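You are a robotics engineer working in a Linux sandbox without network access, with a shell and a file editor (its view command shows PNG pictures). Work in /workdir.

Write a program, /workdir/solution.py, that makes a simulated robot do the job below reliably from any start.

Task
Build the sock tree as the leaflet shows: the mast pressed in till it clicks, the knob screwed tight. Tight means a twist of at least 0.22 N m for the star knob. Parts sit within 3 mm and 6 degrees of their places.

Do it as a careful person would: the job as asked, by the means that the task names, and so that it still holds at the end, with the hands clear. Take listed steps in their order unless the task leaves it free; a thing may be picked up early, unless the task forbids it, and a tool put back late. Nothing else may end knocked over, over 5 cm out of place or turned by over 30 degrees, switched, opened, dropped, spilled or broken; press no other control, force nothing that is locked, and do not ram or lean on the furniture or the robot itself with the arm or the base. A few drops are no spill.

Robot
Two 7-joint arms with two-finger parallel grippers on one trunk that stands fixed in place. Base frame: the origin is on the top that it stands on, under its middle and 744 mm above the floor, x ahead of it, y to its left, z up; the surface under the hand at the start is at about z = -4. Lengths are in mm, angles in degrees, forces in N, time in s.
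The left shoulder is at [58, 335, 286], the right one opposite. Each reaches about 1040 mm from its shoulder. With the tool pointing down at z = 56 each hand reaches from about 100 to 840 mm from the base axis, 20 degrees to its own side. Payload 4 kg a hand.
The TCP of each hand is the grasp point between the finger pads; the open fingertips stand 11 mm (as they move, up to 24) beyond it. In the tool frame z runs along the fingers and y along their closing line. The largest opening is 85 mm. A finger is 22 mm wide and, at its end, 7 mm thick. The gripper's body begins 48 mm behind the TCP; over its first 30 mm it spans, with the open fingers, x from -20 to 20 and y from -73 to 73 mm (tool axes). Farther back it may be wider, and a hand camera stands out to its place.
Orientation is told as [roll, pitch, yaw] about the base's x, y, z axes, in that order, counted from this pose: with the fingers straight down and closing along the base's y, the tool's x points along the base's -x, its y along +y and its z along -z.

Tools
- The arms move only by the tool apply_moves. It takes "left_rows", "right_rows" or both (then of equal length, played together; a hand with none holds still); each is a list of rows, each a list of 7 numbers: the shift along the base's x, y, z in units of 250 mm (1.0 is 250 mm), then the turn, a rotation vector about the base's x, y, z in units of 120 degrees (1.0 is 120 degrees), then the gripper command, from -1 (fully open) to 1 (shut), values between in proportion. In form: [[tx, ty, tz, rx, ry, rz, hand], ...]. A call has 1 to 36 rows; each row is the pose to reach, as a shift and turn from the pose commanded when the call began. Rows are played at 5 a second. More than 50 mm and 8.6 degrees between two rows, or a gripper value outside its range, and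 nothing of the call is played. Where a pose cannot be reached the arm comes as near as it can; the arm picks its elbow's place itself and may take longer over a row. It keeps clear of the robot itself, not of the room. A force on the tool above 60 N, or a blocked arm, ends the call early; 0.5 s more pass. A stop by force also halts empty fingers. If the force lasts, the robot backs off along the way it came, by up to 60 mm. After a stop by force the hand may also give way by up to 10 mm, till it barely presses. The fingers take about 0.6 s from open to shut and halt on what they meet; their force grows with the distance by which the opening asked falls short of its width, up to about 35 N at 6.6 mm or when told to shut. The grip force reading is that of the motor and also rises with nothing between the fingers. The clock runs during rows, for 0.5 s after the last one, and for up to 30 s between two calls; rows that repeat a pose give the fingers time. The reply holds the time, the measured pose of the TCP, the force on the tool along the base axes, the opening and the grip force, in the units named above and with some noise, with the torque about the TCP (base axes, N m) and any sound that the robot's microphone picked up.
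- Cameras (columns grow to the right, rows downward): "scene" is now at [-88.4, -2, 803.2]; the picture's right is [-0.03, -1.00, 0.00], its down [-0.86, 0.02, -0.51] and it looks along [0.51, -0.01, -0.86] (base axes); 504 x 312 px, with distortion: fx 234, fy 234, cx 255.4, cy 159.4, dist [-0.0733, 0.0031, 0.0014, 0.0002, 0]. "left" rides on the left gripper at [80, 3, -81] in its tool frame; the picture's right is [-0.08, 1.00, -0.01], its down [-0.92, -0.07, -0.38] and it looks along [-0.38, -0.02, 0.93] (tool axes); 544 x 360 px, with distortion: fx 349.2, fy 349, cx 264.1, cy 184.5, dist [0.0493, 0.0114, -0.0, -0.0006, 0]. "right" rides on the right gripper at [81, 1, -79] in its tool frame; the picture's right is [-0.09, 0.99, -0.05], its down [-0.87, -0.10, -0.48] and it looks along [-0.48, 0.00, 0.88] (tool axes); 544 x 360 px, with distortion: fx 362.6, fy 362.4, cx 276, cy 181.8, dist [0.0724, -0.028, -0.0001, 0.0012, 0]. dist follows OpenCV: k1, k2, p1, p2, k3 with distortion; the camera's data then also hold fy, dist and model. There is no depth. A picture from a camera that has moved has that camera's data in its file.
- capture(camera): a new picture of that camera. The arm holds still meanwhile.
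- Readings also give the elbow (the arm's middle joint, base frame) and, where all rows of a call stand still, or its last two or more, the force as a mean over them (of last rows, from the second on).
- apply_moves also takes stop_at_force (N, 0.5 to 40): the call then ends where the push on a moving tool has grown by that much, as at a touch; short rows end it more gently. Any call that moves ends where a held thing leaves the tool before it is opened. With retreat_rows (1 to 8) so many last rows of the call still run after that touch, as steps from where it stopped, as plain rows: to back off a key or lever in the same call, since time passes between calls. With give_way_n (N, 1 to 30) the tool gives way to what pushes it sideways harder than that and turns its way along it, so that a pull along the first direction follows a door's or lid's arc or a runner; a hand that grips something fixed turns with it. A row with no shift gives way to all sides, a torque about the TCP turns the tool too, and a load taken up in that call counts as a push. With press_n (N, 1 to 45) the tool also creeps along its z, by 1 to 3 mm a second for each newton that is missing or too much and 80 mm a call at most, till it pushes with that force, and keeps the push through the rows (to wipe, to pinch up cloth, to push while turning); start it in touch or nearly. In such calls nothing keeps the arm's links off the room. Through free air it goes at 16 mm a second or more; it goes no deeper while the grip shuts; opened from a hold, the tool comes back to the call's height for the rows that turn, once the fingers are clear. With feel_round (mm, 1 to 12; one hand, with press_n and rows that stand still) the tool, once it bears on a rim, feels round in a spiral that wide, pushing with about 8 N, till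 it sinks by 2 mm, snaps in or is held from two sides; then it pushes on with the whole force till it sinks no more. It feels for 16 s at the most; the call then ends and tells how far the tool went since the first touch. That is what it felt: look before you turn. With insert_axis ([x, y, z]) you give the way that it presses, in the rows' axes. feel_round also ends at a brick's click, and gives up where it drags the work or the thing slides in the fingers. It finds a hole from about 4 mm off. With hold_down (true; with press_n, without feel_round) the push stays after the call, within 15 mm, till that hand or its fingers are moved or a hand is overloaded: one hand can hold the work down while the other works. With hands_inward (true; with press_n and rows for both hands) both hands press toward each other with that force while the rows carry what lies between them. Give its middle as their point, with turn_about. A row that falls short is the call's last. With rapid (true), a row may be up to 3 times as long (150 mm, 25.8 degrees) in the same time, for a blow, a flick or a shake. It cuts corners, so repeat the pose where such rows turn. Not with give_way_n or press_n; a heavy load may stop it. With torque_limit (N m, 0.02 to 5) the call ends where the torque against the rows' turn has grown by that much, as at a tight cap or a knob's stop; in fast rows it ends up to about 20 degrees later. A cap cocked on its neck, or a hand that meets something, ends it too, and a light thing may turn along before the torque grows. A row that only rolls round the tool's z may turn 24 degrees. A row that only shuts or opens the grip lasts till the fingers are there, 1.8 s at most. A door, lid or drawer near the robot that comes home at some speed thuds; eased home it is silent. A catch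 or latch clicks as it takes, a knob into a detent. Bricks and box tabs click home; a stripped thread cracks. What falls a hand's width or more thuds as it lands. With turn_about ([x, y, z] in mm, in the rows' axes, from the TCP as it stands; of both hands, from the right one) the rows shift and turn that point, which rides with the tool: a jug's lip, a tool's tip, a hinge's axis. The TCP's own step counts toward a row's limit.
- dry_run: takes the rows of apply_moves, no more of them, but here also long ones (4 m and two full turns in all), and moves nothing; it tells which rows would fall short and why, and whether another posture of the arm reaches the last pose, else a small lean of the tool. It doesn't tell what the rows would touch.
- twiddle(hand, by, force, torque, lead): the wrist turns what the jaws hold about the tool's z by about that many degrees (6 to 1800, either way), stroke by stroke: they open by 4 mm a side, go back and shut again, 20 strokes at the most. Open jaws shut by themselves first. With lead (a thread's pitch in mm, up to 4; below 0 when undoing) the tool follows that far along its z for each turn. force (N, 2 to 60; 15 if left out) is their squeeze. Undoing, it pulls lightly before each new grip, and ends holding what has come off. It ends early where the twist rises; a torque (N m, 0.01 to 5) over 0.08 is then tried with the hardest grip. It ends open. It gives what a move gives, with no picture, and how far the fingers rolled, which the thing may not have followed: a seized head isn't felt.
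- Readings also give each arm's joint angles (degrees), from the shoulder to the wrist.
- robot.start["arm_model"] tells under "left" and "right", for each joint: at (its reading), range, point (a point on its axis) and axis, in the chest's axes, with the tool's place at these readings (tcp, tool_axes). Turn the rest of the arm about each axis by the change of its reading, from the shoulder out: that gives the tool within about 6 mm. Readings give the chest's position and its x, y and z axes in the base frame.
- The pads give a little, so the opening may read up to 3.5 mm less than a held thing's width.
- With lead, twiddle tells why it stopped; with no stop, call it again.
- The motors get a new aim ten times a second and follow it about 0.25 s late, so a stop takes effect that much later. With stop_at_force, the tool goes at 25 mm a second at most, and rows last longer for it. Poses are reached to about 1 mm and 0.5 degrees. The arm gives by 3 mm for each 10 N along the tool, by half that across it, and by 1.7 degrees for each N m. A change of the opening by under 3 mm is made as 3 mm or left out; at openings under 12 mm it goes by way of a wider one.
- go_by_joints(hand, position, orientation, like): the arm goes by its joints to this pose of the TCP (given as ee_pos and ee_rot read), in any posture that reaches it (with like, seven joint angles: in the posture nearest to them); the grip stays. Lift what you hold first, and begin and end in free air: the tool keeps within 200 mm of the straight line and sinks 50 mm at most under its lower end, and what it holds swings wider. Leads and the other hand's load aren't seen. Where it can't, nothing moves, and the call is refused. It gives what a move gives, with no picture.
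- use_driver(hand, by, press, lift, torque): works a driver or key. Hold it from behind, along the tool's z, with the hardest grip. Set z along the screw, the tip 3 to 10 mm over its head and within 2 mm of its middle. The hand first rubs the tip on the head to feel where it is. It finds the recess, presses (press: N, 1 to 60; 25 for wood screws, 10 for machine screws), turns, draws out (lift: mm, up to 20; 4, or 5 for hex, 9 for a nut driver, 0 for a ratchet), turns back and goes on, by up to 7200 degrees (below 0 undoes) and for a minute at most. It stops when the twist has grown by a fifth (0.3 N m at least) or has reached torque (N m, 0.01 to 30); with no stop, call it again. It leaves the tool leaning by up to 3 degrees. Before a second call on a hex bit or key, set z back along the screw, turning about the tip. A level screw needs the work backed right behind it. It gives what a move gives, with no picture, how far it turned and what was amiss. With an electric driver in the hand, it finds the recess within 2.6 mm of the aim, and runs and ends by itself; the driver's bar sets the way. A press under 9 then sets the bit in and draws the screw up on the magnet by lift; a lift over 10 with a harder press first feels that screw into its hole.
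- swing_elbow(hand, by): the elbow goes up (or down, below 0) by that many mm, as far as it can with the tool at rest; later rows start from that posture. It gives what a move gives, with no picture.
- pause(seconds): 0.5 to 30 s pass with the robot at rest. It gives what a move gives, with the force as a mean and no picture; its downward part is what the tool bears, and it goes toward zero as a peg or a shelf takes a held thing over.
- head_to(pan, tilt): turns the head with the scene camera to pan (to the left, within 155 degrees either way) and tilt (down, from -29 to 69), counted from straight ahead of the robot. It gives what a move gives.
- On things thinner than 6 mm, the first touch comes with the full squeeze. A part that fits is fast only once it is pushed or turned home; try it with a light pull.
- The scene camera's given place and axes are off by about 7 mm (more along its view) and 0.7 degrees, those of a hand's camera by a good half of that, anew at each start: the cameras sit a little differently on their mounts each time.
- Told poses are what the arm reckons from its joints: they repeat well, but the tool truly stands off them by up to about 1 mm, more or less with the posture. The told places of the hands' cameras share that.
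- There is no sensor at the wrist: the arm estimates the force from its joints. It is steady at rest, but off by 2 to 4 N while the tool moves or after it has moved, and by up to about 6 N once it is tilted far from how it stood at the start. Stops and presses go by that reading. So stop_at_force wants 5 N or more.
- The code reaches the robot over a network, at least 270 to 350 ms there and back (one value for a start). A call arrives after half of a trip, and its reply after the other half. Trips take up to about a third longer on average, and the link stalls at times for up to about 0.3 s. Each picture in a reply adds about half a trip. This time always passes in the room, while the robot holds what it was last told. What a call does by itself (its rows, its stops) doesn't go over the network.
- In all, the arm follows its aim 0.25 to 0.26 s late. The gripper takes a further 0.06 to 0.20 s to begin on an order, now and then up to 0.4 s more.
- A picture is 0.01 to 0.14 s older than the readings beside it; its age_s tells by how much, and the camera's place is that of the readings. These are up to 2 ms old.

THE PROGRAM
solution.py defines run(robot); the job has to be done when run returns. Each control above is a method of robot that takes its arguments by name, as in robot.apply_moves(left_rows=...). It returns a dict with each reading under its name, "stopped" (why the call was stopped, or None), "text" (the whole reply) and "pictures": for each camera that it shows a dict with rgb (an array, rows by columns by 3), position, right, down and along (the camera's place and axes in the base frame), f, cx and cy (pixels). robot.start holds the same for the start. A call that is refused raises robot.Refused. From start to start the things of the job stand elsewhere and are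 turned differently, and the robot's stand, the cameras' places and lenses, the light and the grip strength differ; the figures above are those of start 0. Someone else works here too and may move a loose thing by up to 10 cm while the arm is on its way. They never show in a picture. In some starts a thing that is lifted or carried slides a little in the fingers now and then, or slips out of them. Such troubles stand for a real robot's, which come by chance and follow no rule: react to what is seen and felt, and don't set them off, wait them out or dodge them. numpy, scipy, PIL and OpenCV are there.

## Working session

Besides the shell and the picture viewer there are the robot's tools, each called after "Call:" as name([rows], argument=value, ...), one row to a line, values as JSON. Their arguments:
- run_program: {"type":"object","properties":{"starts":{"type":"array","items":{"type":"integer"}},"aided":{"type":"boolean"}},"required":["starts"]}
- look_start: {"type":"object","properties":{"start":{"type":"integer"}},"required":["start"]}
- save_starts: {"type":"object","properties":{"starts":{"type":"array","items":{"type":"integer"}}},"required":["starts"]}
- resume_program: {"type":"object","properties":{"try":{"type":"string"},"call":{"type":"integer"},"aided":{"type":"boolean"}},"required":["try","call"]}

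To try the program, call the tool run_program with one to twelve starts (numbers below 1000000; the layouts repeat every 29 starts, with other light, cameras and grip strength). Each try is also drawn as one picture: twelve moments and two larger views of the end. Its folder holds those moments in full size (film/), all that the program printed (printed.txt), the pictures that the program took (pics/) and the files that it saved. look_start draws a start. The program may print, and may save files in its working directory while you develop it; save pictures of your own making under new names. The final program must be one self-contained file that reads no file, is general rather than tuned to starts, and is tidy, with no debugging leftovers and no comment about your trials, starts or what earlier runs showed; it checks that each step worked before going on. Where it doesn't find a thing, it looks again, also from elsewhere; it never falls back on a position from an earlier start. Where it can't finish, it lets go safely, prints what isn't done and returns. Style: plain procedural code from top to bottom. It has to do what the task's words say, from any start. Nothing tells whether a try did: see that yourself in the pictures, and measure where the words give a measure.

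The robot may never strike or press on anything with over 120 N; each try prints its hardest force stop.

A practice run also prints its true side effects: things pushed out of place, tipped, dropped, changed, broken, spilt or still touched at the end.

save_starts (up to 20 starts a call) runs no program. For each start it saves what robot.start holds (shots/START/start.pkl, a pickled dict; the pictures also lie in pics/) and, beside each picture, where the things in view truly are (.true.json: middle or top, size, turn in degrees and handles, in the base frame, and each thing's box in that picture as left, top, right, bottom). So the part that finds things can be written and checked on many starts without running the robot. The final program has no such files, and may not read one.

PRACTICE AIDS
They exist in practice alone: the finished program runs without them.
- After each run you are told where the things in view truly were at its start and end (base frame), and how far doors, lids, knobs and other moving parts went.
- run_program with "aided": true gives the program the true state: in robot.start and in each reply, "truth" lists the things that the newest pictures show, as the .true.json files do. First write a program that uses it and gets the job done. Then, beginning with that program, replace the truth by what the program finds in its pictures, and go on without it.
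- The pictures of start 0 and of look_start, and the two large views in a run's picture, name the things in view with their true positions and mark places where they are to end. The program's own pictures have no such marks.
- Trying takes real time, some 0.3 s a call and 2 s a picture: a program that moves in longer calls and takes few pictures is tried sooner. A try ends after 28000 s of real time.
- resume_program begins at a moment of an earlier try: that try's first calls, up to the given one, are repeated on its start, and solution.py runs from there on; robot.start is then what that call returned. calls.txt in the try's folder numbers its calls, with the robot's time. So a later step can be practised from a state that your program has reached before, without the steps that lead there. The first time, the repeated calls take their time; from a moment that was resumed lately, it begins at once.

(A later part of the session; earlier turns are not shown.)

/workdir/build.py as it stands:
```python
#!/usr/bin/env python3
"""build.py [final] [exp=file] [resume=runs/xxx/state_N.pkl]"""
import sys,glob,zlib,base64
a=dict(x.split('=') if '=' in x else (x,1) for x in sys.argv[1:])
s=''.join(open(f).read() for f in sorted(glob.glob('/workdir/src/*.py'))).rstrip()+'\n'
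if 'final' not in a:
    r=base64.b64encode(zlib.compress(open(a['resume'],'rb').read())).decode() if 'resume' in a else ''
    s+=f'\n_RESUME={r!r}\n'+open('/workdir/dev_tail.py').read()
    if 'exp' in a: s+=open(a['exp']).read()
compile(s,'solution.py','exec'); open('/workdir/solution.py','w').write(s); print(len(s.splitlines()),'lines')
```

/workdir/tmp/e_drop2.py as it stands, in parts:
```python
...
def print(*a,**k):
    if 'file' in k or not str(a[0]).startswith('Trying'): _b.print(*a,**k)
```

```bash
cd /workdir && ./build.py final && awk 'length>120' solution.py; ./py - <<'E'
import ast,re
s=open('solution.py').read(); t=ast.parse(s)
names=[n.name for n in t.body if isinstance(n,(ast.FunctionDef,ast.ClassDef))]+[x.id for n in t.body if isinstance(n,ast.Assign) for tg in n.targets for x in ast.walk(tg) if isinstance(x,ast.Name)]
print('unused',[n for n in names if len(re.findall(r'\b'+n+r'\b',s))<2], 'dups',[n for n in set(names) if names.count(n)>1])
print([w for w in ('truth','open(','pickle','imwrite','sleep') if w in s])
E
cp solution.py tmp/final_a.py; cp -r src tmp/src_final_a
```

```text
1967 lines
unused [] dups []
[]
```

Call:
run_program(starts=[100,101,102,103,104,105,106,107,108,109,110,111])

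```text
start 100: the program ran to its end; ended at 1128 s after 382 calls; force stops 0; side effects: none; picture: runs/029_start100/film.png
truly, at the start (base frame, mm): square hub middle [608.0, 178.0, 18.0], turned 163.0 degrees; drying arm middle [667.0, -367.0, 13.0], turned 75.0 degrees; drying arm middle [701.0, -129.0, 13.0], turned 80.0 degrees; drying arm middle [593.0, -268.0, 20.0], turned 79.0 degrees; drying arm middle [741.0, -134.0, 7.0], turned 92.0 degrees; clamp disc middle [446.0, 167.0, 16.0], turned -98.0 degrees; wooden mast middle [584.0, 103.0, 24.0], turned 176.0 degrees; star knob middle [534.0, 187.0, 18.0], turned 161.0 degrees; sock tree leaflet middle [301.0, -139.0, 131.0], turned 85.0 degrees; sock tree foot middle [553.0, -59.0, 29.0], turned 89.0 degrees; sock tree board middle [581.0, -60.0, 13.0], turned 89.0 degrees
truly, at the end (base frame, mm): square hub middle [553.0, -58.0, 195.0], turned 175.0 degrees; drying arm middle [547.0, -137.0, 209.0], turned -95.0 degrees; drying arm middle [474.0, -51.0, 209.0], turned 175.0 degrees; drying arm middle [633.0, -65.0, 209.0], turned -5.0 degrees; drying arm middle [560.0, 21.0, 209.0], turned 85.0 degrees; clamp disc middle [553.0, -57.0, 227.0], turned -105.0 degrees; wooden mast middle [553.0, -58.0, 133.0], turned -94.0 degrees; star knob middle [553.0, -58.0, 246.0], turned -1.0 degrees; canning lid middle [343.0, -802.0, 203.0], turned -152.0 degrees; jar sealer head middle [595.0, -846.0, 292.0], slid to 0.3 (shut 0.0, open 37.0); new plum jam jar middle [343.0, -802.0, 152.0], turned -152.0 degrees; new apple sauce jar middle [235.0, -747.0, 152.0], turned 169.0 degrees; jar sealer pump middle [475.0, -874.0, 260.0], slid to -0.0 (shut 0.0, open 42.0); jar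 sealer middle [548.0, -854.0, 233.0], turned 179.0 degrees; empty can middle [151.0, -735.0, 160.0], turned -171.0 degrees; sock tree leaflet middle [306.0, -142.0, 131.0], turned 83.0 degrees
truly, parts that move: jar sealer head slides from 0 (shut) to 37 (open) mm: 0.3 at the start, 0.3 to 0.3 on the way, 0.3 at the end; jar sealer pump slides from 0 (shut) to 42 (open) mm: -0 at the start, -0 to -0 on the way, -0 at the end
Trying again: the knob slipped out.
The sock tree is built.

start 101: the program ran to its end; ended at 732 s after 295 calls; force stops 0; side effects: none; picture: runs/029_start101/film.png
truly, at the start (base frame, mm): square hub middle [126.0, 70.0, 17.0], turned -31.0 degrees; drying arm middle [609.0, 103.0, 2.0], turned 162.0 degrees; drying arm middle [614.0, -174.0, 14.0], turned 134.0 degrees; drying arm middle [663.0, -43.0, 17.0], turned 42.0 degrees; drying arm middle [636.0, -300.0, 14.0], turned 39.0 degrees; clamp disc middle [180.0, 160.0, 17.0], turned -142.0 degrees; wooden mast middle [314.0, 122.0, 24.0], turned 46.0 degrees; star knob middle [296.0, 214.0, 19.0], turned -172.0 degrees; sock tree foot middle [426.0, -26.0, 31.0], turned 135.0 degrees; sock tree board middle [445.0, -6.0, 14.0], turned 135.0 degrees; sock tree leaflet middle [242.0, -212.0, 132.0], turned 135.0 degrees
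truly, at the end (base frame, mm): square hub middle [426.0, -27.0, 212.0], turned -134.0 degrees; drying arm middle [364.0, 34.0, 222.0], turned 136.0 degrees; drying arm middle [486.0, 36.0, 224.0], turned 46.0 degrees; drying arm middle [366.0, -88.0, 225.0], turned -134.0 degrees; drying arm middle [636.0, -300.0, 14.0], turned 39.0 degrees; clamp disc middle [180.0, 160.0, 17.0], turned -142.0 degrees; wooden mast middle [426.0, -27.0, 144.0], turned 45.0 degrees; star knob middle [296.0, 214.0, 19.0], turned -172.0 degrees; canning lid middle [807.0, -622.0, 207.0], turned 172.0 degrees; empty can middle [641.0, -783.0, 158.0], turned -125.0 degrees; new apple sauce jar middle [708.0, -730.0, 154.0], turned -145.0 degrees; new plum jam jar middle [807.0, -622.0, 154.0], turned 172.0 degrees; empty can middle [588.0, -836.0, 158.0], turned -165.0 degrees; sock tree leaflet middle [242.0, -212.0, 132.0], turned 135.0 degrees
Trying again: the arm did not come between the fingers.
Trying again: the arm did not come between the fingers.
Trying again: the arm did not come between the fingers.
Trying again: the arm did not come between the fingers.
Trying again: the arm did not come between the fingers.
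Trying again: the arm did not come between the fingers.
Trying again: the arm did not come between the fingers.
Stopped: the arm did not come between the fingers. Not done: fit arm 4, fit disc, fit knob, screw the knob tight.

start 102: the program ran to its end; ended at 1252 s after 469 calls; force stops 0; side effects: none; picture: runs/029_start102/film.png
truly, at the start (base frame, mm): square hub middle [548.0, 362.0, 17.0], turned -175.0 degrees; drying arm middle [622.0, -313.0, 28.0], turned 169.0 degrees; drying arm middle [518.0, -274.0, 29.0], turned 0.0 degrees; drying arm middle [529.0, -190.0, 29.0], turned 172.0 degrees; drying arm middle [516.0, -104.0, 12.0], turned 158.0 degrees; clamp disc middle [437.0, 311.0, 14.0], turned -53.0 degrees; wooden mast middle [484.0, 189.0, 21.0], turned 6.0 degrees; star knob middle [363.0, 331.0, 16.0], turned 38.0 degrees; sock tree foot middle [464.0, 21.0, 27.0], turned 96.0 degrees; sock tree board middle [493.0, 24.0, 12.0], turned 96.0 degrees; sock tree leaflet middle [182.0, 36.0, 130.0], turned 95.0 degrees
truly, at the end (base frame, mm): square hub middle [465.0, 21.0, 191.0], turned -175.0 degrees; drying arm middle [458.0, 99.0, 204.0], turned 95.0 degrees; drying arm middle [472.0, -56.0, 204.0], turned -85.0 degrees; drying arm middle [387.0, 15.0, 204.0], turned -175.0 degrees; drying arm middle [542.0, 28.0, 204.0], turned 5.0 degrees; clamp disc middle [464.0, 21.0, 221.0], turned -51.0 degrees; wooden mast middle [465.0, 21.0, 129.0], turned 5.0 degrees; star knob middle [465.0, 21.0, 240.0], turned -78.0 degrees; canning lid middle [318.0, -673.0, 212.0], turned -159.0 degrees; new plum jam jar middle [318.0, -673.0, 156.0], turned -159.0 degrees; jar sealer head middle [599.0, -756.0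, 279.0], slid to 0.2 (shut 0.0, open 35.0); jar sealer pump middle [491.0, -795.0, 249.0], slid to -0.0 (shut 0.0, open 39.0); jar sealer middle [556.0, -769.0, 224.0], turned -174.0 degrees; canning lid middle [230.0, -739.0, 212.0], turned 179.0 degrees; new apple sauce jar middle [230.0, -739.0, 156.0], turned 179.0 degrees; empty can middle [148.0, -698.0, 156.0], turned -164.0 degrees
truly, parts that move: jar sealer head slides from 0 (shut) to 35 (open) mm: 0.2 at the start, 0.2 to 0.2 on the way, 0.2 at the end; jar sealer pump slides from 0 (shut) to 39 (open) mm: -0 at the start, -0 to -0 on the way, -0 at the end
Trying again: the mast slipped out.
Trying again: the mast slipped out.
Trying again: the mast slipped out.
Trying again: the hub did not come between the fingers.
Trying again: the knob cannot be made out in the fingers.
Trying again: the knob cannot be made out in the fingers.
Trying again: the knob slipped out.
The sock tree is built.

start 103: the program ran to its end; ended at 1127 s after 395 calls; force stops 0; side effects: none; picture: runs/029_start103/film.png
truly, at the start (base frame, mm): square hub middle [343.0, 260.0, 21.0], turned -53.0 degrees; drying arm middle [702.0, -298.0, 15.0], turned 89.0 degrees; drying arm middle [644.0, -167.0, 15.0], turned 121.0 degrees; drying arm middle [684.0, -175.0, 28.0], turned -139.0 degrees; drying arm middle [623.0, 60.0, 9.0], turned 165.0 degrees; clamp disc middle [275.0, 163.0, 18.0], turned 98.0 degrees; wooden mast middle [379.0, 83.0, 27.0], turned -149.0 degrees; star knob middle [392.0, 180.0, 20.0], turned 66.0 degrees; sock tree foot middle [448.0, -63.0, 32.0], turned 125.0 degrees; sock tree board middle [472.0, -46.0, 15.0], turned 125.0 degrees; sock tree leaflet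 middle [235.0, -213.0, 133.0], turned 125.0 degrees
truly, at the end (base frame, mm): square hub middle [448.0, -63.0, 209.0], turned -55.0 degrees; drying arm middle [496.0, -133.0, 223.0], turned -55.0 degrees; drying arm middle [518.0, -15.0, 224.0], turned 34.0 degrees; drying arm middle [378.0, -111.0, 224.0], turned -145.0 degrees; drying arm middle [400.0, 7.0, 224.0], turned 125.0 degrees; clamp disc middle [448.0, -64.0, 242.0], turned 109.0 degrees; wooden mast middle [448.0, -63.0, 142.0], turned 35.0 degrees; star knob middle [448.0, -63.0, 263.0], turned 115.0 degrees; canning lid middle [684.0, -747.0, 206.0], turned -155.0 degrees; canning lid middle [602.0, -804.0, 206.0], turned -155.0 degrees; new plum jam jar middle [684.0, -747.0, 154.0], turned -155.0 degrees; new apple sauce jar middle [602.0, -804.0, 154.0], turned -155.0 degrees; empty can middle [527.0, -845.0, 165.0], turned -135.0 degrees; sock tree leaflet middle [235.0, -213.0, 133.0], turned 125.0 degrees; empty can middle [466.0, -888.0, 165.0], turned -175.0 degrees
Trying again: the knob cannot be made out in the fingers.
Trying again: the knob cannot be made out in the fingers.
The sock tree is built.

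start 104: the program ran to its end; ended at 615 s after 267 calls; force stops 0; side effects: none; picture: runs/029_start104/film.png
truly, at the start (base frame, mm): square hub middle [492.0, 350.0, 15.0], turned -8.0 degrees; drying arm middle [641.0, -206.0, 26.0], turned -176.0 degrees; drying arm middle [682.0, -272.0, 9.0], turned -167.0 degrees; drying arm middle [585.0, -123.0, 26.0], turned 160.0 degrees; drying arm middle [759.0, -40.0, 0.0], turned 101.0 degrees; clamp disc middle [534.0, 441.0, 11.0], turned -155.0 degrees; wooden mast middle [603.0, 242.0, 20.0], turned 172.0 degrees; star knob middle [635.0, 306.0, 14.0], turned 91.0 degrees; sock tree leaflet middle [291.0, 182.0, 126.0], turned 88.0 degrees; sock tree foot middle [559.0, 86.0, 25.0], turned 84.0 degrees; sock tree board middle [588.0, 83.0, 9.0], turned 84.0 degrees
truly, at the end (base frame, mm): square hub middle [559.0, 86.0, 199.0], turned 83.0 degrees; drying arm middle [549.0, 4.0, 211.0], turned -97.0 degrees; drying arm middle [568.0, 168.0, 211.0], turned 83.0 degrees; drying arm middle [476.0, 96.0, 208.0], turned 173.0 degrees; drying arm middle [759.0, -40.0, 0.0], turned 101.0 degrees; clamp disc middle [534.0, 441.0, 10.0], turned -155.0 degrees; wooden mast middle [559.0, 86.0, 133.0], turned -96.0 degrees; star knob middle [635.0, 306.0, 14.0], turned 91.0 degrees; jar sealer head middle [538.0, -702.0, 267.0], slid to 0.2 (shut 0.0, open 33.0); jar sealer pump middle [429.0, -719.0, 238.0], slid to -0.0 (shut 0.0, open 37.0); new plum jam jar middle [288.0, -647.0, 155.0], turned -141.0 degrees; jar sealer middle [496.0, -706.0, 214.0], turned 174.0 degrees; new apple sauce jar middle [192.0, -576.0, 155.0], turned 164.0 degrees; sock tree leaflet middle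 [291.0, 182.0, 126.0], turned 88.0 degrees
truly, parts that move: jar sealer head slides from 0 (shut) to 33 (open) mm: 0.2 at the start, 0.2 to 0.2 on the way, 0.2 at the end; jar sealer pump slides from 0 (shut) to 37 (open) mm: -0 at the start, -0 to -0 on the way, -0 at the end
Trying again: no hand gets at the arm.
Trying again: no hand gets at the arm.
Trying again: no hand gets at the arm.
Trying again: no hand gets at the arm.
Trying again: no hand gets at the arm.
Trying again: no hand gets at the arm.
Trying again: no hand gets at the arm.
Stopped: no hand gets at the arm. Not done: fit arm 4, fit disc, fit knob, screw the knob tight.

start 105: the program ran to its end; ended at 1136 s after 382 calls; force stops 0; side effects: none; picture: runs/029_start105/film.png
truly, at the start (base frame, mm): square hub middle [403.0, 149.0, 15.0], turned -61.0 degrees; drying arm middle [421.0, -493.0, 0.0], turned 40.0 degrees; drying arm middle [690.0, -114.0, 9.0], turned -105.0 degrees; drying arm middle [603.0, -95.0, 9.0], turned 57.0 degrees; drying arm middle [584.0, 50.0, 9.0], turned 172.0 degrees; clamp disc middle [609.0, 270.0, 12.0], turned -99.0 degrees; wooden mast middle [532.0, 104.0, 19.0], turned 4.0 degrees; star knob middle [456.0, 285.0, 14.0], turned 79.0 degrees; sock tree foot middle [505.0, -60.0, 25.0], turned 94.0 degrees; sock tree board middle [533.0, -58.0, 9.0], turned 94.0 degrees; sock tree leaflet middle [213.0, -64.0, 127.0], turned 98.0 degrees
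truly, at the end (base frame, mm): square hub middle [504.0, -60.0, 197.0], turned -86.0 degrees; drying arm middle [586.0, -54.0, 211.0], turned 4.0 degrees; drying arm middle [510.0, -142.0, 211.0], turned -86.0 degrees; drying arm middle [422.0, -65.0, 211.0], turned -176.0 degrees; drying arm middle [498.0, 22.0, 211.0], turned 94.0 degrees; clamp disc middle [505.0, -60.0, 229.0], turned -95.0 degrees; wooden mast middle [504.0, -60.0, 132.0], turned 94.0 degrees; star knob middle [504.0, -60.0, 249.0], turned -162.0 degrees; canning lid middle [358.0, -768.0, 210.0], turned 174.0 degrees; new plum jam jar middle [358.0, -768.0, 153.0], turned 174.0 degrees; canning lid middle [259.0, -776.0, 210.0], turned 174.0 degrees; jar sealer head middle [625.0, -838.0, 283.0], slid to 0.2 (shut 0.0, open 36.0); new apple sauce jar middle [259.0, -776.0, 153.0], turned 174.0 degrees; jar sealer middle [580.0, -851.0, 225.0], turned -176.0 degrees
truly, parts that move: jar sealer pump slides from 0 (shut) to 40 (open) mm: -0 at the start, -0 to -0 on the way, -0 at the end; jar sealer head slides from 0 (shut) to 36 (open) mm: 0.2 at the start, 0.2 to 0.2 on the way, 0.2 at the end
Trying again: the hub has been moved.
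The sock tree is built.

start 106: the program ran to its end; ended at 1039 s after 368 calls; force stops 0; side effects: none; picture: runs/029_start106/film.png
truly, at the start (base frame, mm): square hub middle [301.0, 189.0, 17.0], turned -104.0 degrees; drying arm middle [842.0, -260.0, 2.0], turned 40.0 degrees; drying arm middle [658.0, -146.0, 28.0], turned -135.0 degrees; drying arm middle [559.0, 113.0, 10.0], turned -52.0 degrees; drying arm middle [705.0, -42.0, 10.0], turned -173.0 degrees; clamp disc middle [334.0, 283.0, 14.0], turned 155.0 degrees; wooden mast middle [389.0, 130.0, 22.0], turned 40.0 degrees; star knob middle [401.0, 218.0, 16.0], turned -172.0 degrees; sock tree leaflet middle [254.0, -194.0, 128.0], turned 126.0 degrees; sock tree foot middle [472.0, -11.0, 28.0], turned 130.0 degrees; sock tree board middle [494.0, 7.0, 10.0], turned 130.0 degrees
truly, at the end (base frame, mm): square hub middle [472.0, -11.0, 217.0], turned -140.0 degrees; drying arm middle [530.0, -81.0, 233.0], turned -50.0 degrees; drying arm middle [403.0, -69.0, 233.0], turned -140.0 degrees; drying arm middle [415.0, 59.0, 233.0], turned 129.0 degrees; drying arm middle [542.0, 47.0, 233.0], turned 40.0 degrees; clamp disc middle [471.0, -11.0, 253.0], turned 142.0 degrees; wooden mast middle [472.0, -11.0, 146.0], turned 40.0 degrees; star knob middle [472.0, -11.0, 275.0], turned 29.0 degrees; canning lid middle [688.0, -737.0, 215.0], turned -150.0 degrees; canning lid middle [765.0, -673.0, 215.0], turned -150.0 degrees; new apple sauce jar middle [688.0, -737.0, 156.0], turned -150.0 degrees; empty can middle [617.0, -785.0, 152.0], turned -130.0 degrees; new plum jam jar middle [765.0, -673.0, 156.0], turned -150.0 degrees; empty can middle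 [560.0, -833.0, 152.0], turned -170.0 degrees; sock tree leaflet middle [254.0, -194.0, 128.0], turned 126.0 degrees
truly, parts that move: jar sealer head slides from 0 (shut) to 38 (open) mm: 0.3 at the start, 0.3 to 0.3 on the way, 0.3 at the end
Trying again: the hub did not come between the fingers.
The sock tree is built.

start 107: the program ran to its end; ended at 1314 s after 424 calls; force stops 0; side effects: none; picture: runs/029_start107/film.png
truly, at the start (base frame, mm): square hub middle [190.0, 119.0, 20.0], turned 101.0 degrees; drying arm middle [564.0, -10.0, 14.0], turned -21.0 degrees; drying arm middle [648.0, -50.0, 32.0], turned 52.0 degrees; drying arm middle [763.0, -118.0, 17.0], turned -2.0 degrees; drying arm middle [612.0, -19.0, 32.0], turned 40.0 degrees; clamp disc middle [207.0, 273.0, 17.0], turned -157.0 degrees; wooden mast middle [308.0, 182.0, 25.0], turned 57.0 degrees; star knob middle [233.0, 193.0, 19.0], turned 46.0 degrees; sock tree board middle [442.0, 84.0, 14.0], turned 147.0 degrees; sock tree foot middle [426.0, 59.0, 31.0], turned 147.0 degrees; sock tree leaflet middle [232.0, -154.0, 132.0], turned 150.0 degrees
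truly, at the end (base frame, mm): square hub middle [426.0, 59.0, 211.0], turned 56.0 degrees; drying arm middle [355.0, 107.0, 226.0], turned 146.0 degrees; drying arm middle [378.0, -12.0, 226.0], turned -124.0 degrees; drying arm middle [497.0, 11.0, 226.0], turned -34.0 degrees; drying arm middle [474.0, 130.0, 225.0], turned 56.0 degrees; clamp disc middle [426.0, 58.0, 244.0], turned -161.0 degrees; wooden mast middle [426.0, 59.0, 143.0], turned 56.0 degrees; star knob middle [426.0, 59.0, 265.0], turned -54.0 degrees; empty can middle [746.0, -702.0, 160.0], turned -153.0 degrees; empty can middle [787.0, -639.0, 160.0], turned -113.0 degrees; canning lid middle [850.0, -529.0, 212.0], turned -96.0 degrees; new apple sauce jar middle [850.0, -529.0, 157.0], turned -96.0 degrees
truly, parts that move: jar sealer head slides from 0 (shut) to 34 (open) mm: 0.2 at the start, 0.2 to 0.2 on the way, 0.2 at the end; jar sealer pump slides from 0 (shut) to 37 (open) mm: -0 at the start, -0 to -0 on the way, -0 at the end
Trying again: the arm slipped out.
Trying again: the knob sticks above the disc.
Trying again: the knob sticks above the disc.
Trying again: the knob sticks above the disc.
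Trying again: the knob sticks above the disc.
Trying again: the knob sticks above the disc.
Trying again: the knob sticks above the disc.
Trying again: the knob sticks above the disc.
Stopped: the knob sticks above the disc. Not done: screw the knob tight.

start 108: the program ran to its end; ended at 969 s after 350 calls; force stops 0; side effects: none; picture: runs/029_start108/film.png
truly, at the start (base frame, mm): square hub middle [570.0, 295.0, 13.0], turned -170.0 degrees; drying arm middle [683.0, -280.0, 7.0], turned 163.0 degrees; drying arm middle [551.0, -238.0, 25.0], turned 170.0 degrees; drying arm middle [667.0, -70.0, 7.0], turned 53.0 degrees; drying arm middle [604.0, -320.0, 10.0], turned -171.0 degrees; clamp disc middle [626.0, 392.0, 10.0], turned -19.0 degrees; wooden mast middle [611.0, 220.0, 19.0], turned 169.0 degrees; star knob middle [633.0, 299.0, 12.0], turned 121.0 degrees; sock tree leaflet middle [280.0, 22.0, 126.0], turned 83.0 degrees; sock tree foot middle [561.0, 56.0, 23.0], turned 82.0 degrees; sock tree board middle [588.0, 52.0, 8.0], turned 82.0 degrees
truly, at the end (base frame, mm): square hub middle [561.0, 56.0, 195.0], turned 172.0 degrees; drying arm middle [548.0, -25.0, 209.0], turned -99.0 degrees; drying arm middle [574.0, 137.0, 209.0], turned 81.0 degrees; drying arm middle [480.0, 69.0, 209.0], turned 171.0 degrees; drying arm middle [642.0, 44.0, 209.0], turned -9.0 degrees; clamp disc middle [562.0, 56.0, 228.0], turned -29.0 degrees; wooden mast middle [561.0, 56.0, 131.0], turned -98.0 degrees; star knob middle [561.0, 56.0, 247.0], turned 49.0 degrees; jar sealer head middle [507.0, -730.0, 285.0], slid to 0.2 (shut 0.0, open 37.0); jar sealer pump middle [386.0, -743.0, 253.0], slid to -0.0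 (shut 0.0, open 41.0); canning lid middle [225.0, -643.0, 205.0], turned 119.0 degrees; jar sealer middle [460.0, -732.0, 227.0], turned 172.0 degrees; new plum jam jar middle [225.0, -643.0, 150.0], turned 119.0 degrees; canning lid middle [163.0, -589.0, 205.0], turned 162.0 degrees; new apple sauce jar middle [163.0, -589.0, 150.0], turned 162.0 degrees; empty can middle [80.0, -567.0, 156.0], turned -178.0 degrees
truly, parts that move: jar sealer head slides from 0 (shut) to 37 (open) mm: 0.2 at the start, 0.2 to 0.2 on the way, 0.2 at the end; jar sealer pump slides from 0 (shut) to 41 (open) mm: -0 at the start, -0 to -0 on the way, -0 at the end
The sock tree is built.

start 109: the program ran to its end; ended at 1004 s after 350 calls; force stops 0; side effects: none; picture: runs/029_start109/film.png
truly, at the start (base frame, mm): square hub middle [770.0, 156.0, 14.0], turned 18.0 degrees; drying arm middle [247.0, -264.0, 8.0], turned 132.0 degrees; drying arm middle [248.0, -136.0, 25.0], turned -139.0 degrees; drying arm middle [538.0, -221.0, 2.0], turned 20.0 degrees; drying arm middle [314.0, -126.0, 25.0], turned -121.0 degrees; clamp disc middle [769.0, 74.0, 11.0], turned 58.0 degrees; wooden mast middle [656.0, -9.0, 19.0], turned -75.0 degrees; star knob middle [691.0, 63.0, 13.0], turned -150.0 degrees; sock tree leaflet middle [399.0, 225.0, 126.0], turned 21.0 degrees; sock tree foot middle [494.0, -39.0, 24.0], turned 14.0 degrees; sock tree board middle [501.0, -66.0, 8.0], turned 14.0 degrees
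truly, at the end (base frame, mm): square hub middle [494.0, -39.0, 192.0], turned 14.0 degrees; drying arm middle [513.0, -117.0, 206.0], turned -76.0 degrees; drying arm middle [416.0, -58.0, 206.0], turned -166.0 degrees; drying arm middle [475.0, 39.0, 206.0], turned 104.0 degrees; drying arm middle [572.0, -20.0, 206.0], turned 14.0 degrees; clamp disc middle [494.0, -39.0, 224.0], turned 70.0 degrees; wooden mast middle [494.0, -39.0, 129.0], turned -76.0 degrees; star knob middle [494.0, -39.0, 243.0], turned -22.0 degrees; sock tree leaflet middle [399.0, 225.0, 126.0], turned 21.0 degrees; orange t-shirt middle [240.0, 676.0, 26.0], its own corners (two of the hem, then the upper outer ends) [[228.0, 692.0, 14.0], [227.0, 670.0, -5.0], [303.0, 673.0, -6.0], [145.0, 627.0, 1.0]], the middle of its top edge [252.0, 615.0, -5.0], 19% lying open
The sock tree is built.

start 110: the program ran to its end; ended at 998 s after 364 calls; force stops 0; side effects: none; picture: runs/029_start110/film.png
truly, at the start (base frame, mm): square hub middle [476.0, 324.0, 13.0], turned 86.0 degrees; drying arm middle [709.0, -22.0, 7.0], turned 106.0 degrees; drying arm middle [740.0, -333.0, 7.0], turned -156.0 degrees; drying arm middle [648.0, -201.0, 24.0], turned 162.0 degrees; drying arm middle [741.0, -151.0, 7.0], turned 163.0 degrees; clamp disc middle [421.0, 193.0, 10.0], turned -122.0 degrees; wooden mast middle [561.0, 158.0, 17.0], turned 12.0 degrees; star knob middle [629.0, 227.0, 12.0], turned -133.0 degrees; sock tree leaflet middle [302.0, -24.0, 124.0], turned 103.0 degrees; sock tree foot middle [569.0, -10.0, 23.0], turned 102.0 degrees; sock tree board middle [596.0, -4.0, 7.0], turned 102.0 degrees
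truly, at the end (base frame, mm): square hub middle [569.0, -9.0, 200.0], turned -168.0 degrees; drying arm middle [552.0, 73.0, 215.0], turned 102.0 degrees; drying arm middle [652.0, 8.0, 215.0], turned 12.0 degrees; drying arm middle [486.0, -26.0, 215.0], turned -169.0 degrees; drying arm middle [585.0, -92.0, 215.0], turned -79.0 degrees; clamp disc middle [570.0, -10.0, 234.0], turned -107.0 degrees; wooden mast middle [569.0, -9.0, 134.0], turned 102.0 degrees; star knob middle [569.0, -9.0, 254.0], turned 14.0 degrees; canning lid middle [515.0, -731.0, 203.0], turned -178.0 degrees; canning lid middle [417.0, -752.0, 203.0], turned -178.0 degrees; new plum jam jar middle [515.0, -731.0, 148.0], turned -178.0 degrees; new apple sauce jar middle [417.0, -752.0, 148.0], turned -178.0 degrees; empty can middle [331.0, -760.0, 152.0], turned -158.0 degrees; empty can middle [258.0, -775.0, 152.0], turned 162.0 degrees; jar sealer pump middle [684.0, -817.0, 241.0], slid to -0.0 (shut 0.0, open 38.0)
truly, parts that move: jar sealer head slides from 0 (shut) to 35 (open) mm: 0.2 at the start, 0.2 to 0.2 on the way, 0.2 at the end; jar sealer pump slides from 0 (shut) to 38 (open) mm: -0 at the start, -0 to -0 on the way, -0 at the end
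The sock tree is built.

start 111: the program ran to its end; ended at 971 s after 350 calls; force stops 0; side effects: none; picture: runs/029_start111/film.png
truly, at the start (base frame, mm): square hub middle [68.0, 84.0, 11.0], turned 133.0 degrees; drying arm middle [733.0, -9.0, 2.0], turned -124.0 degrees; drying arm middle [606.0, -124.0, 23.0], turned -127.0 degrees; drying arm middle [526.0, 12.0, 5.0], turned 84.0 degrees; drying arm middle [577.0, 7.0, 13.0], turned 72.0 degrees; clamp disc middle [104.0, 202.0, 9.0], turned -20.0 degrees; wooden mast middle [259.0, 132.0, 17.0], turned -131.0 degrees; star knob middle [178.0, 180.0, 11.0], turned 21.0 degrees; sock tree leaflet middle [238.0, -211.0, 123.0], turned 142.0 degrees; sock tree foot middle [375.0, 12.0, 23.0], turned 143.0 degrees; sock tree board middle [391.0, 34.0, 5.0], turned 143.0 degrees
truly, at the end (base frame, mm): square hub middle [375.0, 11.0, 207.0], turned 53.0 degrees; drying arm middle [445.0, -42.0, 222.0], turned -37.0 degrees; drying arm middle [322.0, -58.0, 222.0], turned -127.0 degrees; drying arm middle [305.0, 65.0, 222.0], turned 143.0 degrees; drying arm middle [429.0, 81.0, 222.0], turned 52.0 degrees; clamp disc middle [374.0, 12.0, 242.0], turned -29.0 degrees; wooden mast middle [375.0, 12.0, 138.0], turned 53.0 degrees; star knob middle [375.0, 12.0, 263.0], turned -63.0 degrees; canning lid middle [747.0, -648.0, 194.0], turned -137.0 degrees; empty can middle [688.0, -710.0, 148.0], turned -117.0 degrees; new apple sauce jar middle [747.0, -648.0, 143.0], turned -137.0 degrees; empty can middle [643.0, -770.0, 148.0], turned -157.0 degrees; canning lid middle [872.0, -587.0, 194.0], turned -159.0 degrees; sock tree leaflet middle [238.0, -211.0, 123.0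], turned 142.0 degrees
The sock tree is built.
```

```bash
cd /workdir && ./build.py && ls runs/029_start101 runs/029_start101/pics | head -20; tail -30 runs/029_start101/calls.txt | cut -c1-200
```

```text
2071 lines
runs/029_start101:
calls.txt
film
film.png
pics
printed.txt
solution.py

runs/029_start101/pics:
000_left.json
000_left.png
000_right.json
000_right.png
000_scene.json
000_scene.png
006_scene.json
006_scene.png
008_left.json
008_left.png
011_left.json
266 651.2 s capture
267 663.1 s apply_moves
268 663.5 s capture
269 666.6 s apply_moves
270 668.7 s apply_moves
271 672.0 s apply_moves
272 672.4 s capture
273 674.4 s apply_moves
274 674.8 s capture
275 682.6 s apply_moves
276 683.0 s capture
277 686.5 s apply_moves
278 688.5 s apply_moves
279 691.8 s apply_moves
280 692.1 s capture
281 694.2 s apply_moves
282 694.6 s capture
283 703.6 s apply_moves
284 703.9 s capture
285 707.1 s apply_moves
286 709.1 s apply_moves
287 712.5 s apply_moves
288 712.8 s capture
289 714.9 s apply_moves
290 715.3 s capture
291 723.0 s apply_moves
292 723.3 s capture
293 726.6 s apply_moves
294 728.6 s apply_moves
295 731.4 s apply_moves
```

Call:
run_program(starts=[100,101,102,103,104,106,107], aided=true)

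```text
start 100: the program ran to its end; ended at 1076 s after 365 calls; force stops 0; side effects: none; picture: runs/030_start100/film.png
truly, at the start (base frame, mm): square hub middle [608.0, 178.0, 18.0], turned 163.0 degrees; drying arm middle [667.0, -367.0, 13.0], turned 75.0 degrees; drying arm middle [701.0, -129.0, 13.0], turned 80.0 degrees; drying arm middle [593.0, -268.0, 20.0], turned 79.0 degrees; drying arm middle [741.0, -134.0, 7.0], turned 92.0 degrees; clamp disc middle [446.0, 167.0, 16.0], turned -98.0 degrees; wooden mast middle [584.0, 103.0, 24.0], turned 176.0 degrees; star knob middle [534.0, 187.0, 18.0], turned 161.0 degrees; sock tree leaflet middle [301.0, -139.0, 131.0], turned 85.0 degrees; sock tree foot middle [553.0, -59.0, 29.0], turned 89.0 degrees; sock tree board middle [581.0, -60.0, 13.0], turned 89.0 degrees
truly, at the end (base frame, mm): square hub middle [553.0, -59.0, 195.0], turned -92.0 degrees; drying arm middle [550.0, -138.0, 209.0], turned -92.0 degrees; drying arm middle [474.0, -55.0, 209.0], turned 178.0 degrees; drying arm middle [633.0, -62.0, 209.0], turned -2.0 degrees; drying arm middle [558.0, 21.0, 209.0], turned 87.0 degrees; clamp disc middle [554.0, -59.0, 227.0], turned -100.0 degrees; wooden mast middle [554.0, -59.0, 133.0], turned -92.0 degrees; star knob middle [554.0, -59.0, 246.0], turned 10.0 degrees; canning lid middle [343.0, -802.0, 203.0], turned -152.0 degrees; canning lid middle [235.0, -747.0, 203.0], turned 169.0 degrees; jar sealer head middle [595.0, -846.0, 292.0], slid to 0.3 (shut 0.0, open 37.0); new plum jam jar middle [343.0, -802.0, 152.0], turned -152.0 degrees; new apple sauce jar middle [235.0, -747.0, 152.0], turned 169.0 degrees; jar sealer middle [548.0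, -854.0, 233.0], turned 179.0 degrees; empty can middle [151.0, -735.0, 160.0], turned -171.0 degrees
truly, parts that move: jar sealer head slides from 0 (shut) to 37 (open) mm: 0.3 at the start, 0.3 to 0.3 on the way, 0.3 at the end; jar sealer pump slides from 0 (shut) to 42 (open) mm: -0 at the start, -0 to -0 on the way, -0 at the end
The sock tree is built.
calls 365 views 134 cpu 154 t 1075.6

start 101: the program ran to its end; ended at 721 s after 295 calls; force stops 0; side effects: none; picture: runs/030_start101/film.png
truly, at the start (base frame, mm): square hub middle [126.0, 70.0, 17.0], turned -31.0 degrees; drying arm middle [609.0, 103.0, 2.0], turned 162.0 degrees; drying arm middle [614.0, -174.0, 14.0], turned 134.0 degrees; drying arm middle [663.0, -43.0, 17.0], turned 42.0 degrees; drying arm middle [636.0, -300.0, 14.0], turned 39.0 degrees; clamp disc middle [180.0, 160.0, 17.0], turned -142.0 degrees; wooden mast middle [314.0, 122.0, 24.0], turned 46.0 degrees; star knob middle [296.0, 214.0, 19.0], turned -172.0 degrees; sock tree foot middle [426.0, -26.0, 31.0], turned 135.0 degrees; sock tree board middle [445.0, -6.0, 14.0], turned 135.0 degrees; sock tree leaflet middle [242.0, -212.0, 132.0], turned 135.0 degrees
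truly, at the end (base frame, mm): square hub middle [426.0, -26.0, 212.0], turned -134.0 degrees; drying arm middle [364.0, 35.0, 222.0], turned 136.0 degrees; drying arm middle [486.0, 36.0, 224.0], turned 46.0 degrees; drying arm middle [365.0, -87.0, 224.0], turned -134.0 degrees; drying arm middle [636.0, -300.0, 14.0], turned 39.0 degrees; clamp disc middle [180.0, 160.0, 17.0], turned -142.0 degrees; wooden mast middle [426.0, -26.0, 144.0], turned 45.0 degrees; star knob middle [296.0, 214.0, 19.0], turned -172.0 degrees; canning lid middle [807.0, -622.0, 207.0], turned 172.0 degrees; empty can middle [641.0, -783.0, 158.0], turned -125.0 degrees; new apple sauce jar middle [708.0, -730.0, 154.0], turned -145.0 degrees; new plum jam jar middle [807.0, -622.0, 154.0], turned 172.0 degrees; empty can middle [588.0, -836.0, 158.0], turned -165.0 degrees; sock tree leaflet middle [242.0, -212.0, 132.0], turned 135.0 degrees
Trying again: the hub has been moved.
Trying again: the arm did not come between the fingers.
Trying again: the arm did not come between the fingers.
Trying again: the arm did not come between the fingers.
Trying again: the arm did not come between the fingers.
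Trying again: the arm did not come between the fingers.
Trying again: the arm did not come between the fingers.
Trying again: the arm did not come between the fingers.
Stopped: the arm did not come between the fingers. Not done: fit arm 4, fit disc, fit knob, screw the knob tight.
calls 295 views 116 cpu 149 t 720.8

start 102: the program ran to its end; ended at 1027 s after 370 calls; force stops 0; side effects: none; picture: runs/030_start102/film.png
truly, at the start (base frame, mm): square hub middle [548.0, 362.0, 17.0], turned -175.0 degrees; drying arm middle [622.0, -313.0, 28.0], turned 169.0 degrees; drying arm middle [518.0, -274.0, 29.0], turned 0.0 degrees; drying arm middle [529.0, -190.0, 29.0], turned 172.0 degrees; drying arm middle [516.0, -104.0, 12.0], turned 158.0 degrees; clamp disc middle [437.0, 311.0, 14.0], turned -53.0 degrees; wooden mast middle [484.0, 189.0, 21.0], turned 6.0 degrees; star knob middle [363.0, 331.0, 16.0], turned 38.0 degrees; sock tree foot middle [464.0, 21.0, 27.0], turned 96.0 degrees; sock tree board middle [493.0, 24.0, 12.0], turned 96.0 degrees; sock tree leaflet middle [182.0, 36.0, 130.0], turned 95.0 degrees
truly, at the end (base frame, mm): square hub middle [464.0, 21.0, 191.0], turned -175.0 degrees; drying arm middle [459.0, 99.0, 204.0], turned 95.0 degrees; drying arm middle [470.0, -57.0, 204.0], turned -86.0 degrees; drying arm middle [387.0, 15.0, 204.0], turned -175.0 degrees; drying arm middle [542.0, 27.0, 204.0], turned 4.0 degrees; clamp disc middle [465.0, 20.0, 221.0], turned -52.0 degrees; wooden mast middle [464.0, 21.0, 129.0], turned 5.0 degrees; star knob middle [464.0, 21.0, 240.0], turned -137.0 degrees; canning lid middle [318.0, -673.0, 212.0], turned -159.0 degrees; new plum jam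 jar middle [318.0, -673.0, 156.0], turned -159.0 degrees; jar sealer head middle [599.0, -756.0, 279.0], slid to 0.2 (shut 0.0, open 35.0); jar sealer pump middle [491.0, -795.0, 249.0], slid to -0.0 (shut 0.0, open 39.0); jar sealer middle [556.0, -769.0, 224.0], turned -174.0 degrees; canning lid middle [230.0, -739.0, 212.0], turned 179.0 degrees; new apple sauce jar middle [230.0, -739.0, 156.0], turned 179.0 degrees; empty can middle [148.0, -698.0, 156.0], turned -164.0 degrees
truly, parts that move: jar sealer head slides from 0 (shut) to 35 (open) mm: 0.2 at the start, 0.2 to 0.2 on the way, 0.2 at the end; jar sealer pump slides from 0 (shut) to 39 (open) mm: -0 at the start, -0 to -0 on the way, -0 at the end
The sock tree is built.
calls 370 views 135 cpu 164 t 1027.2

start 103: the program ran to its end; ended at 1023 s after 358 calls; force stops 0; side effects: none; picture: runs/030_start103/film.png
truly, at the start (base frame, mm): square hub middle [343.0, 260.0, 21.0], turned -53.0 degrees; drying arm middle [702.0, -298.0, 15.0], turned 89.0 degrees; drying arm middle [644.0, -167.0, 15.0], turned 121.0 degrees; drying arm middle [684.0, -175.0, 28.0], turned -139.0 degrees; drying arm middle [623.0, 60.0, 9.0], turned 165.0 degrees; clamp disc middle [275.0, 163.0, 18.0], turned 98.0 degrees; wooden mast middle [379.0, 83.0, 27.0], turned -149.0 degrees; star knob middle [392.0, 180.0, 20.0], turned 66.0 degrees; sock tree foot middle [448.0, -63.0, 32.0], turned 125.0 degrees; sock tree board middle [472.0, -46.0, 15.0], turned 125.0 degrees; sock tree leaflet middle [235.0, -213.0, 133.0], turned 125.0 degrees
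truly, at the end (base frame, mm): square hub middle [449.0, -62.0, 209.0], turned -55.0 degrees; drying arm middle [498.0, -132.0, 223.0], turned -55.0 degrees; drying arm middle [518.0, -14.0, 224.0], turned 35.0 degrees; drying arm middle [380.0, -111.0, 224.0], turned -145.0 degrees; drying arm middle [400.0, 7.0, 224.0], turned 125.0 degrees; clamp disc middle [449.0, -62.0, 242.0], turned 84.0 degrees; wooden mast middle [449.0, -63.0, 142.0], turned 35.0 degrees; star knob middle [449.0, -63.0, 263.0], turned -36.0 degrees; canning lid middle [684.0, -747.0, 206.0], turned -155.0 degrees; canning lid middle [602.0, -804.0, 206.0], turned -155.0 degrees; new plum jam jar middle [684.0, -747.0, 154.0], turned -155.0 degrees; new apple sauce jar middle [602.0, -804.0, 154.0], turned -155.0 degrees; empty can middle [527.0, -845.0, 165.0], turned -135.0 degrees; sock tree leaflet middle [235.0, -213.0, 133.0], turned 125.0 degrees; empty can middle [466.0, -888.0, 165.0], turned -175.0 degrees
The sock tree is built.
calls 358 views 134 cpu 168 t 1023.1

start 104: the program ran to its end; ended at 627 s after 266 calls; force stops 0; side effects: none; picture: runs/030_start104/film.png
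truly, at the start (base frame, mm): square hub middle [492.0, 350.0, 15.0], turned -8.0 degrees; drying arm middle [641.0, -206.0, 26.0], turned -176.0 degrees; drying arm middle [682.0, -272.0, 9.0], turned -167.0 degrees; drying arm middle [585.0, -123.0, 26.0], turned 160.0 degrees; drying arm middle [759.0, -40.0, 0.0], turned 101.0 degrees; clamp disc middle [534.0, 441.0, 11.0], turned -155.0 degrees; wooden mast middle [603.0, 242.0, 20.0], turned 172.0 degrees; star knob middle [635.0, 306.0, 14.0], turned 91.0 degrees; sock tree leaflet middle [291.0, 182.0, 126.0], turned 88.0 degrees; sock tree foot middle [559.0, 86.0, 25.0], turned 84.0 degrees; sock tree board middle [588.0, 83.0, 9.0], turned 84.0 degrees
truly, at the end (base frame, mm): square hub middle [559.0, 86.0, 199.0], turned 84.0 degrees; drying arm middle [550.0, 4.0, 211.0], turned -96.0 degrees; drying arm middle [567.0, 169.0, 211.0], turned 84.0 degrees; drying arm middle [476.0, 95.0, 208.0], turned 174.0 degrees; drying arm middle [759.0, -40.0, 0.0], turned 101.0 degrees; clamp disc middle [534.0, 441.0, 10.0], turned -155.0 degrees; wooden mast middle [559.0, 86.0, 133.0], turned -96.0 degrees; star knob middle [635.0, 306.0, 14.0], turned 91.0 degrees; jar sealer head middle [538.0, -702.0, 267.0], slid to 0.2 (shut 0.0, open 33.0); jar sealer pump middle [429.0, -719.0, 238.0], slid to -0.0 (shut 0.0, open 37.0); new plum jam jar middle [288.0, -647.0, 155.0], turned -141.0 degrees; jar sealer middle [496.0, -706.0, 214.0], turned 174.0 degrees; new apple sauce jar middle [192.0, -576.0, 155.0], turned 164.0 degrees; sock tree leaflet middle [291.0, 182.0, 126.0], turned 88.0 degrees
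truly, parts that move: jar sealer head slides from 0 (shut) to 33 (open) mm: 0.2 at the start, 0.2 to 0.2 on the way, 0.2 at the end; jar sealer pump slides from 0 (shut) to 37 (open) mm: -0 at the start, -0 to -0 on the way, -0 at the end
Trying again: no hand gets at the arm.
Trying again: no hand gets at the arm.
Trying again: no hand gets at the arm.
Trying again: no hand gets at the arm.
Trying again: no hand gets at the arm.
Trying again: no hand gets at the arm.
Trying again: no hand gets at the arm.
Stopped: no hand gets at the arm. Not done: fit arm 4, fit disc, fit knob, screw the knob tight.
calls 266 views 109 cpu 167 t 626.7

start 106: the program ran to its end; ended at 1015 s after 356 calls; force stops 0; side effects: none; picture: runs/030_start106/film.png
truly, at the start (base frame, mm): square hub middle [301.0, 189.0, 17.0], turned -104.0 degrees; drying arm middle [842.0, -260.0, 2.0], turned 40.0 degrees; drying arm middle [658.0, -146.0, 28.0], turned -135.0 degrees; drying arm middle [559.0, 113.0, 10.0], turned -52.0 degrees; drying arm middle [705.0, -42.0, 10.0], turned -173.0 degrees; clamp disc middle [334.0, 283.0, 14.0], turned 155.0 degrees; wooden mast middle [389.0, 130.0, 22.0], turned 40.0 degrees; star knob middle [401.0, 218.0, 16.0], turned -172.0 degrees; sock tree leaflet middle [254.0, -194.0, 128.0], turned 126.0 degrees; sock tree foot middle [472.0, -11.0, 28.0], turned 130.0 degrees; sock tree board middle [494.0, 7.0, 10.0], turned 130.0 degrees
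truly, at the end (base frame, mm): square hub middle [472.0, -11.0, 217.0], turned -141.0 degrees; drying arm middle [529.0, -81.0, 233.0], turned -51.0 degrees; drying arm middle [401.0, -67.0, 233.0], turned -142.0 degrees; drying arm middle [415.0, 59.0, 233.0], turned 129.0 degrees; drying arm middle [542.0, 46.0, 233.0], turned 39.0 degrees; clamp disc middle [473.0, -11.0, 253.0], turned 168.0 degrees; wooden mast middle [472.0, -11.0, 146.0], turned 39.0 degrees; star knob middle [472.0, -11.0, 275.0], turned 23.0 degrees; canning lid middle [688.0, -737.0, 215.0], turned -150.0 degrees; canning lid middle [765.0, -673.0, 215.0], turned -150.0 degrees; new apple sauce jar middle [688.0, -737.0, 156.0], turned -150.0 degrees; empty can middle [617.0, -785.0, 152.0], turned -130.0 degrees; new plum jam jar middle [765.0, -673.0, 156.0], turned -150.0 degrees; empty can middle [560.0, -833.0, 152.0], turned -170.0 degrees; sock tree leaflet middle [254.0, -194.0, 128.0], turned 126.0 degrees
truly, parts that move: jar sealer head slides from 0 (shut) to 38 (open) mm: 0.3 at the start, 0.3 to 0.3 on the way, 0.3 at the end; jar sealer pump slides from 0 (shut) to 43 (open) mm: -0 at the start, -0 to -0 on the way, -0 at the end
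The sock tree is built.
calls 356 views 134 cpu 161 t 1014.8

start 107: the program ran to its end; ended at 1061 s after 342 calls; force stops 0; side effects: none; picture: runs/030_start107/film.png
truly, at the start (base frame, mm): square hub middle [190.0, 119.0, 20.0], turned 101.0 degrees; drying arm middle [564.0, -10.0, 14.0], turned -21.0 degrees; drying arm middle [648.0, -50.0, 32.0], turned 52.0 degrees; drying arm middle [763.0, -118.0, 17.0], turned -2.0 degrees; drying arm middle [612.0, -19.0, 32.0], turned 40.0 degrees; clamp disc middle [207.0, 273.0, 17.0], turned -157.0 degrees; wooden mast middle [308.0, 182.0, 25.0], turned 57.0 degrees; star knob middle [233.0, 193.0, 19.0], turned 46.0 degrees; sock tree board middle [442.0, 84.0, 14.0], turned 147.0 degrees; sock tree foot middle [426.0, 59.0, 31.0], turned 147.0 degrees; sock tree leaflet middle [232.0, -154.0, 132.0], turned 150.0 degrees
truly, at the end (base frame, mm): square hub middle [426.0, 59.0, 211.0], turned 56.0 degrees; drying arm middle [355.0, 108.0, 226.0], turned 146.0 degrees; drying arm middle [497.0, 12.0, 226.0], turned -34.0 degrees; drying arm middle [378.0, -12.0, 226.0], turned -124.0 degrees; drying arm middle [473.0, 131.0, 226.0], turned 56.0 degrees; clamp disc middle [425.0, 59.0, 244.0], turned 161.0 degrees; wooden mast middle [426.0, 59.0, 143.0], turned 56.0 degrees; star knob middle [426.0, 59.0, 265.0], turned -70.0 degrees; empty can middle [746.0, -702.0, 160.0], turned -153.0 degrees; empty can middle [787.0, -639.0, 160.0], turned -113.0 degrees; canning lid middle [850.0, -529.0, 212.0], turned -96.0 degrees; new apple sauce jar middle [850.0, -529.0, 157.0], turned -96.0 degrees
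The sock tree is built.
calls 342 views 130 cpu 163 t 1060.4
```

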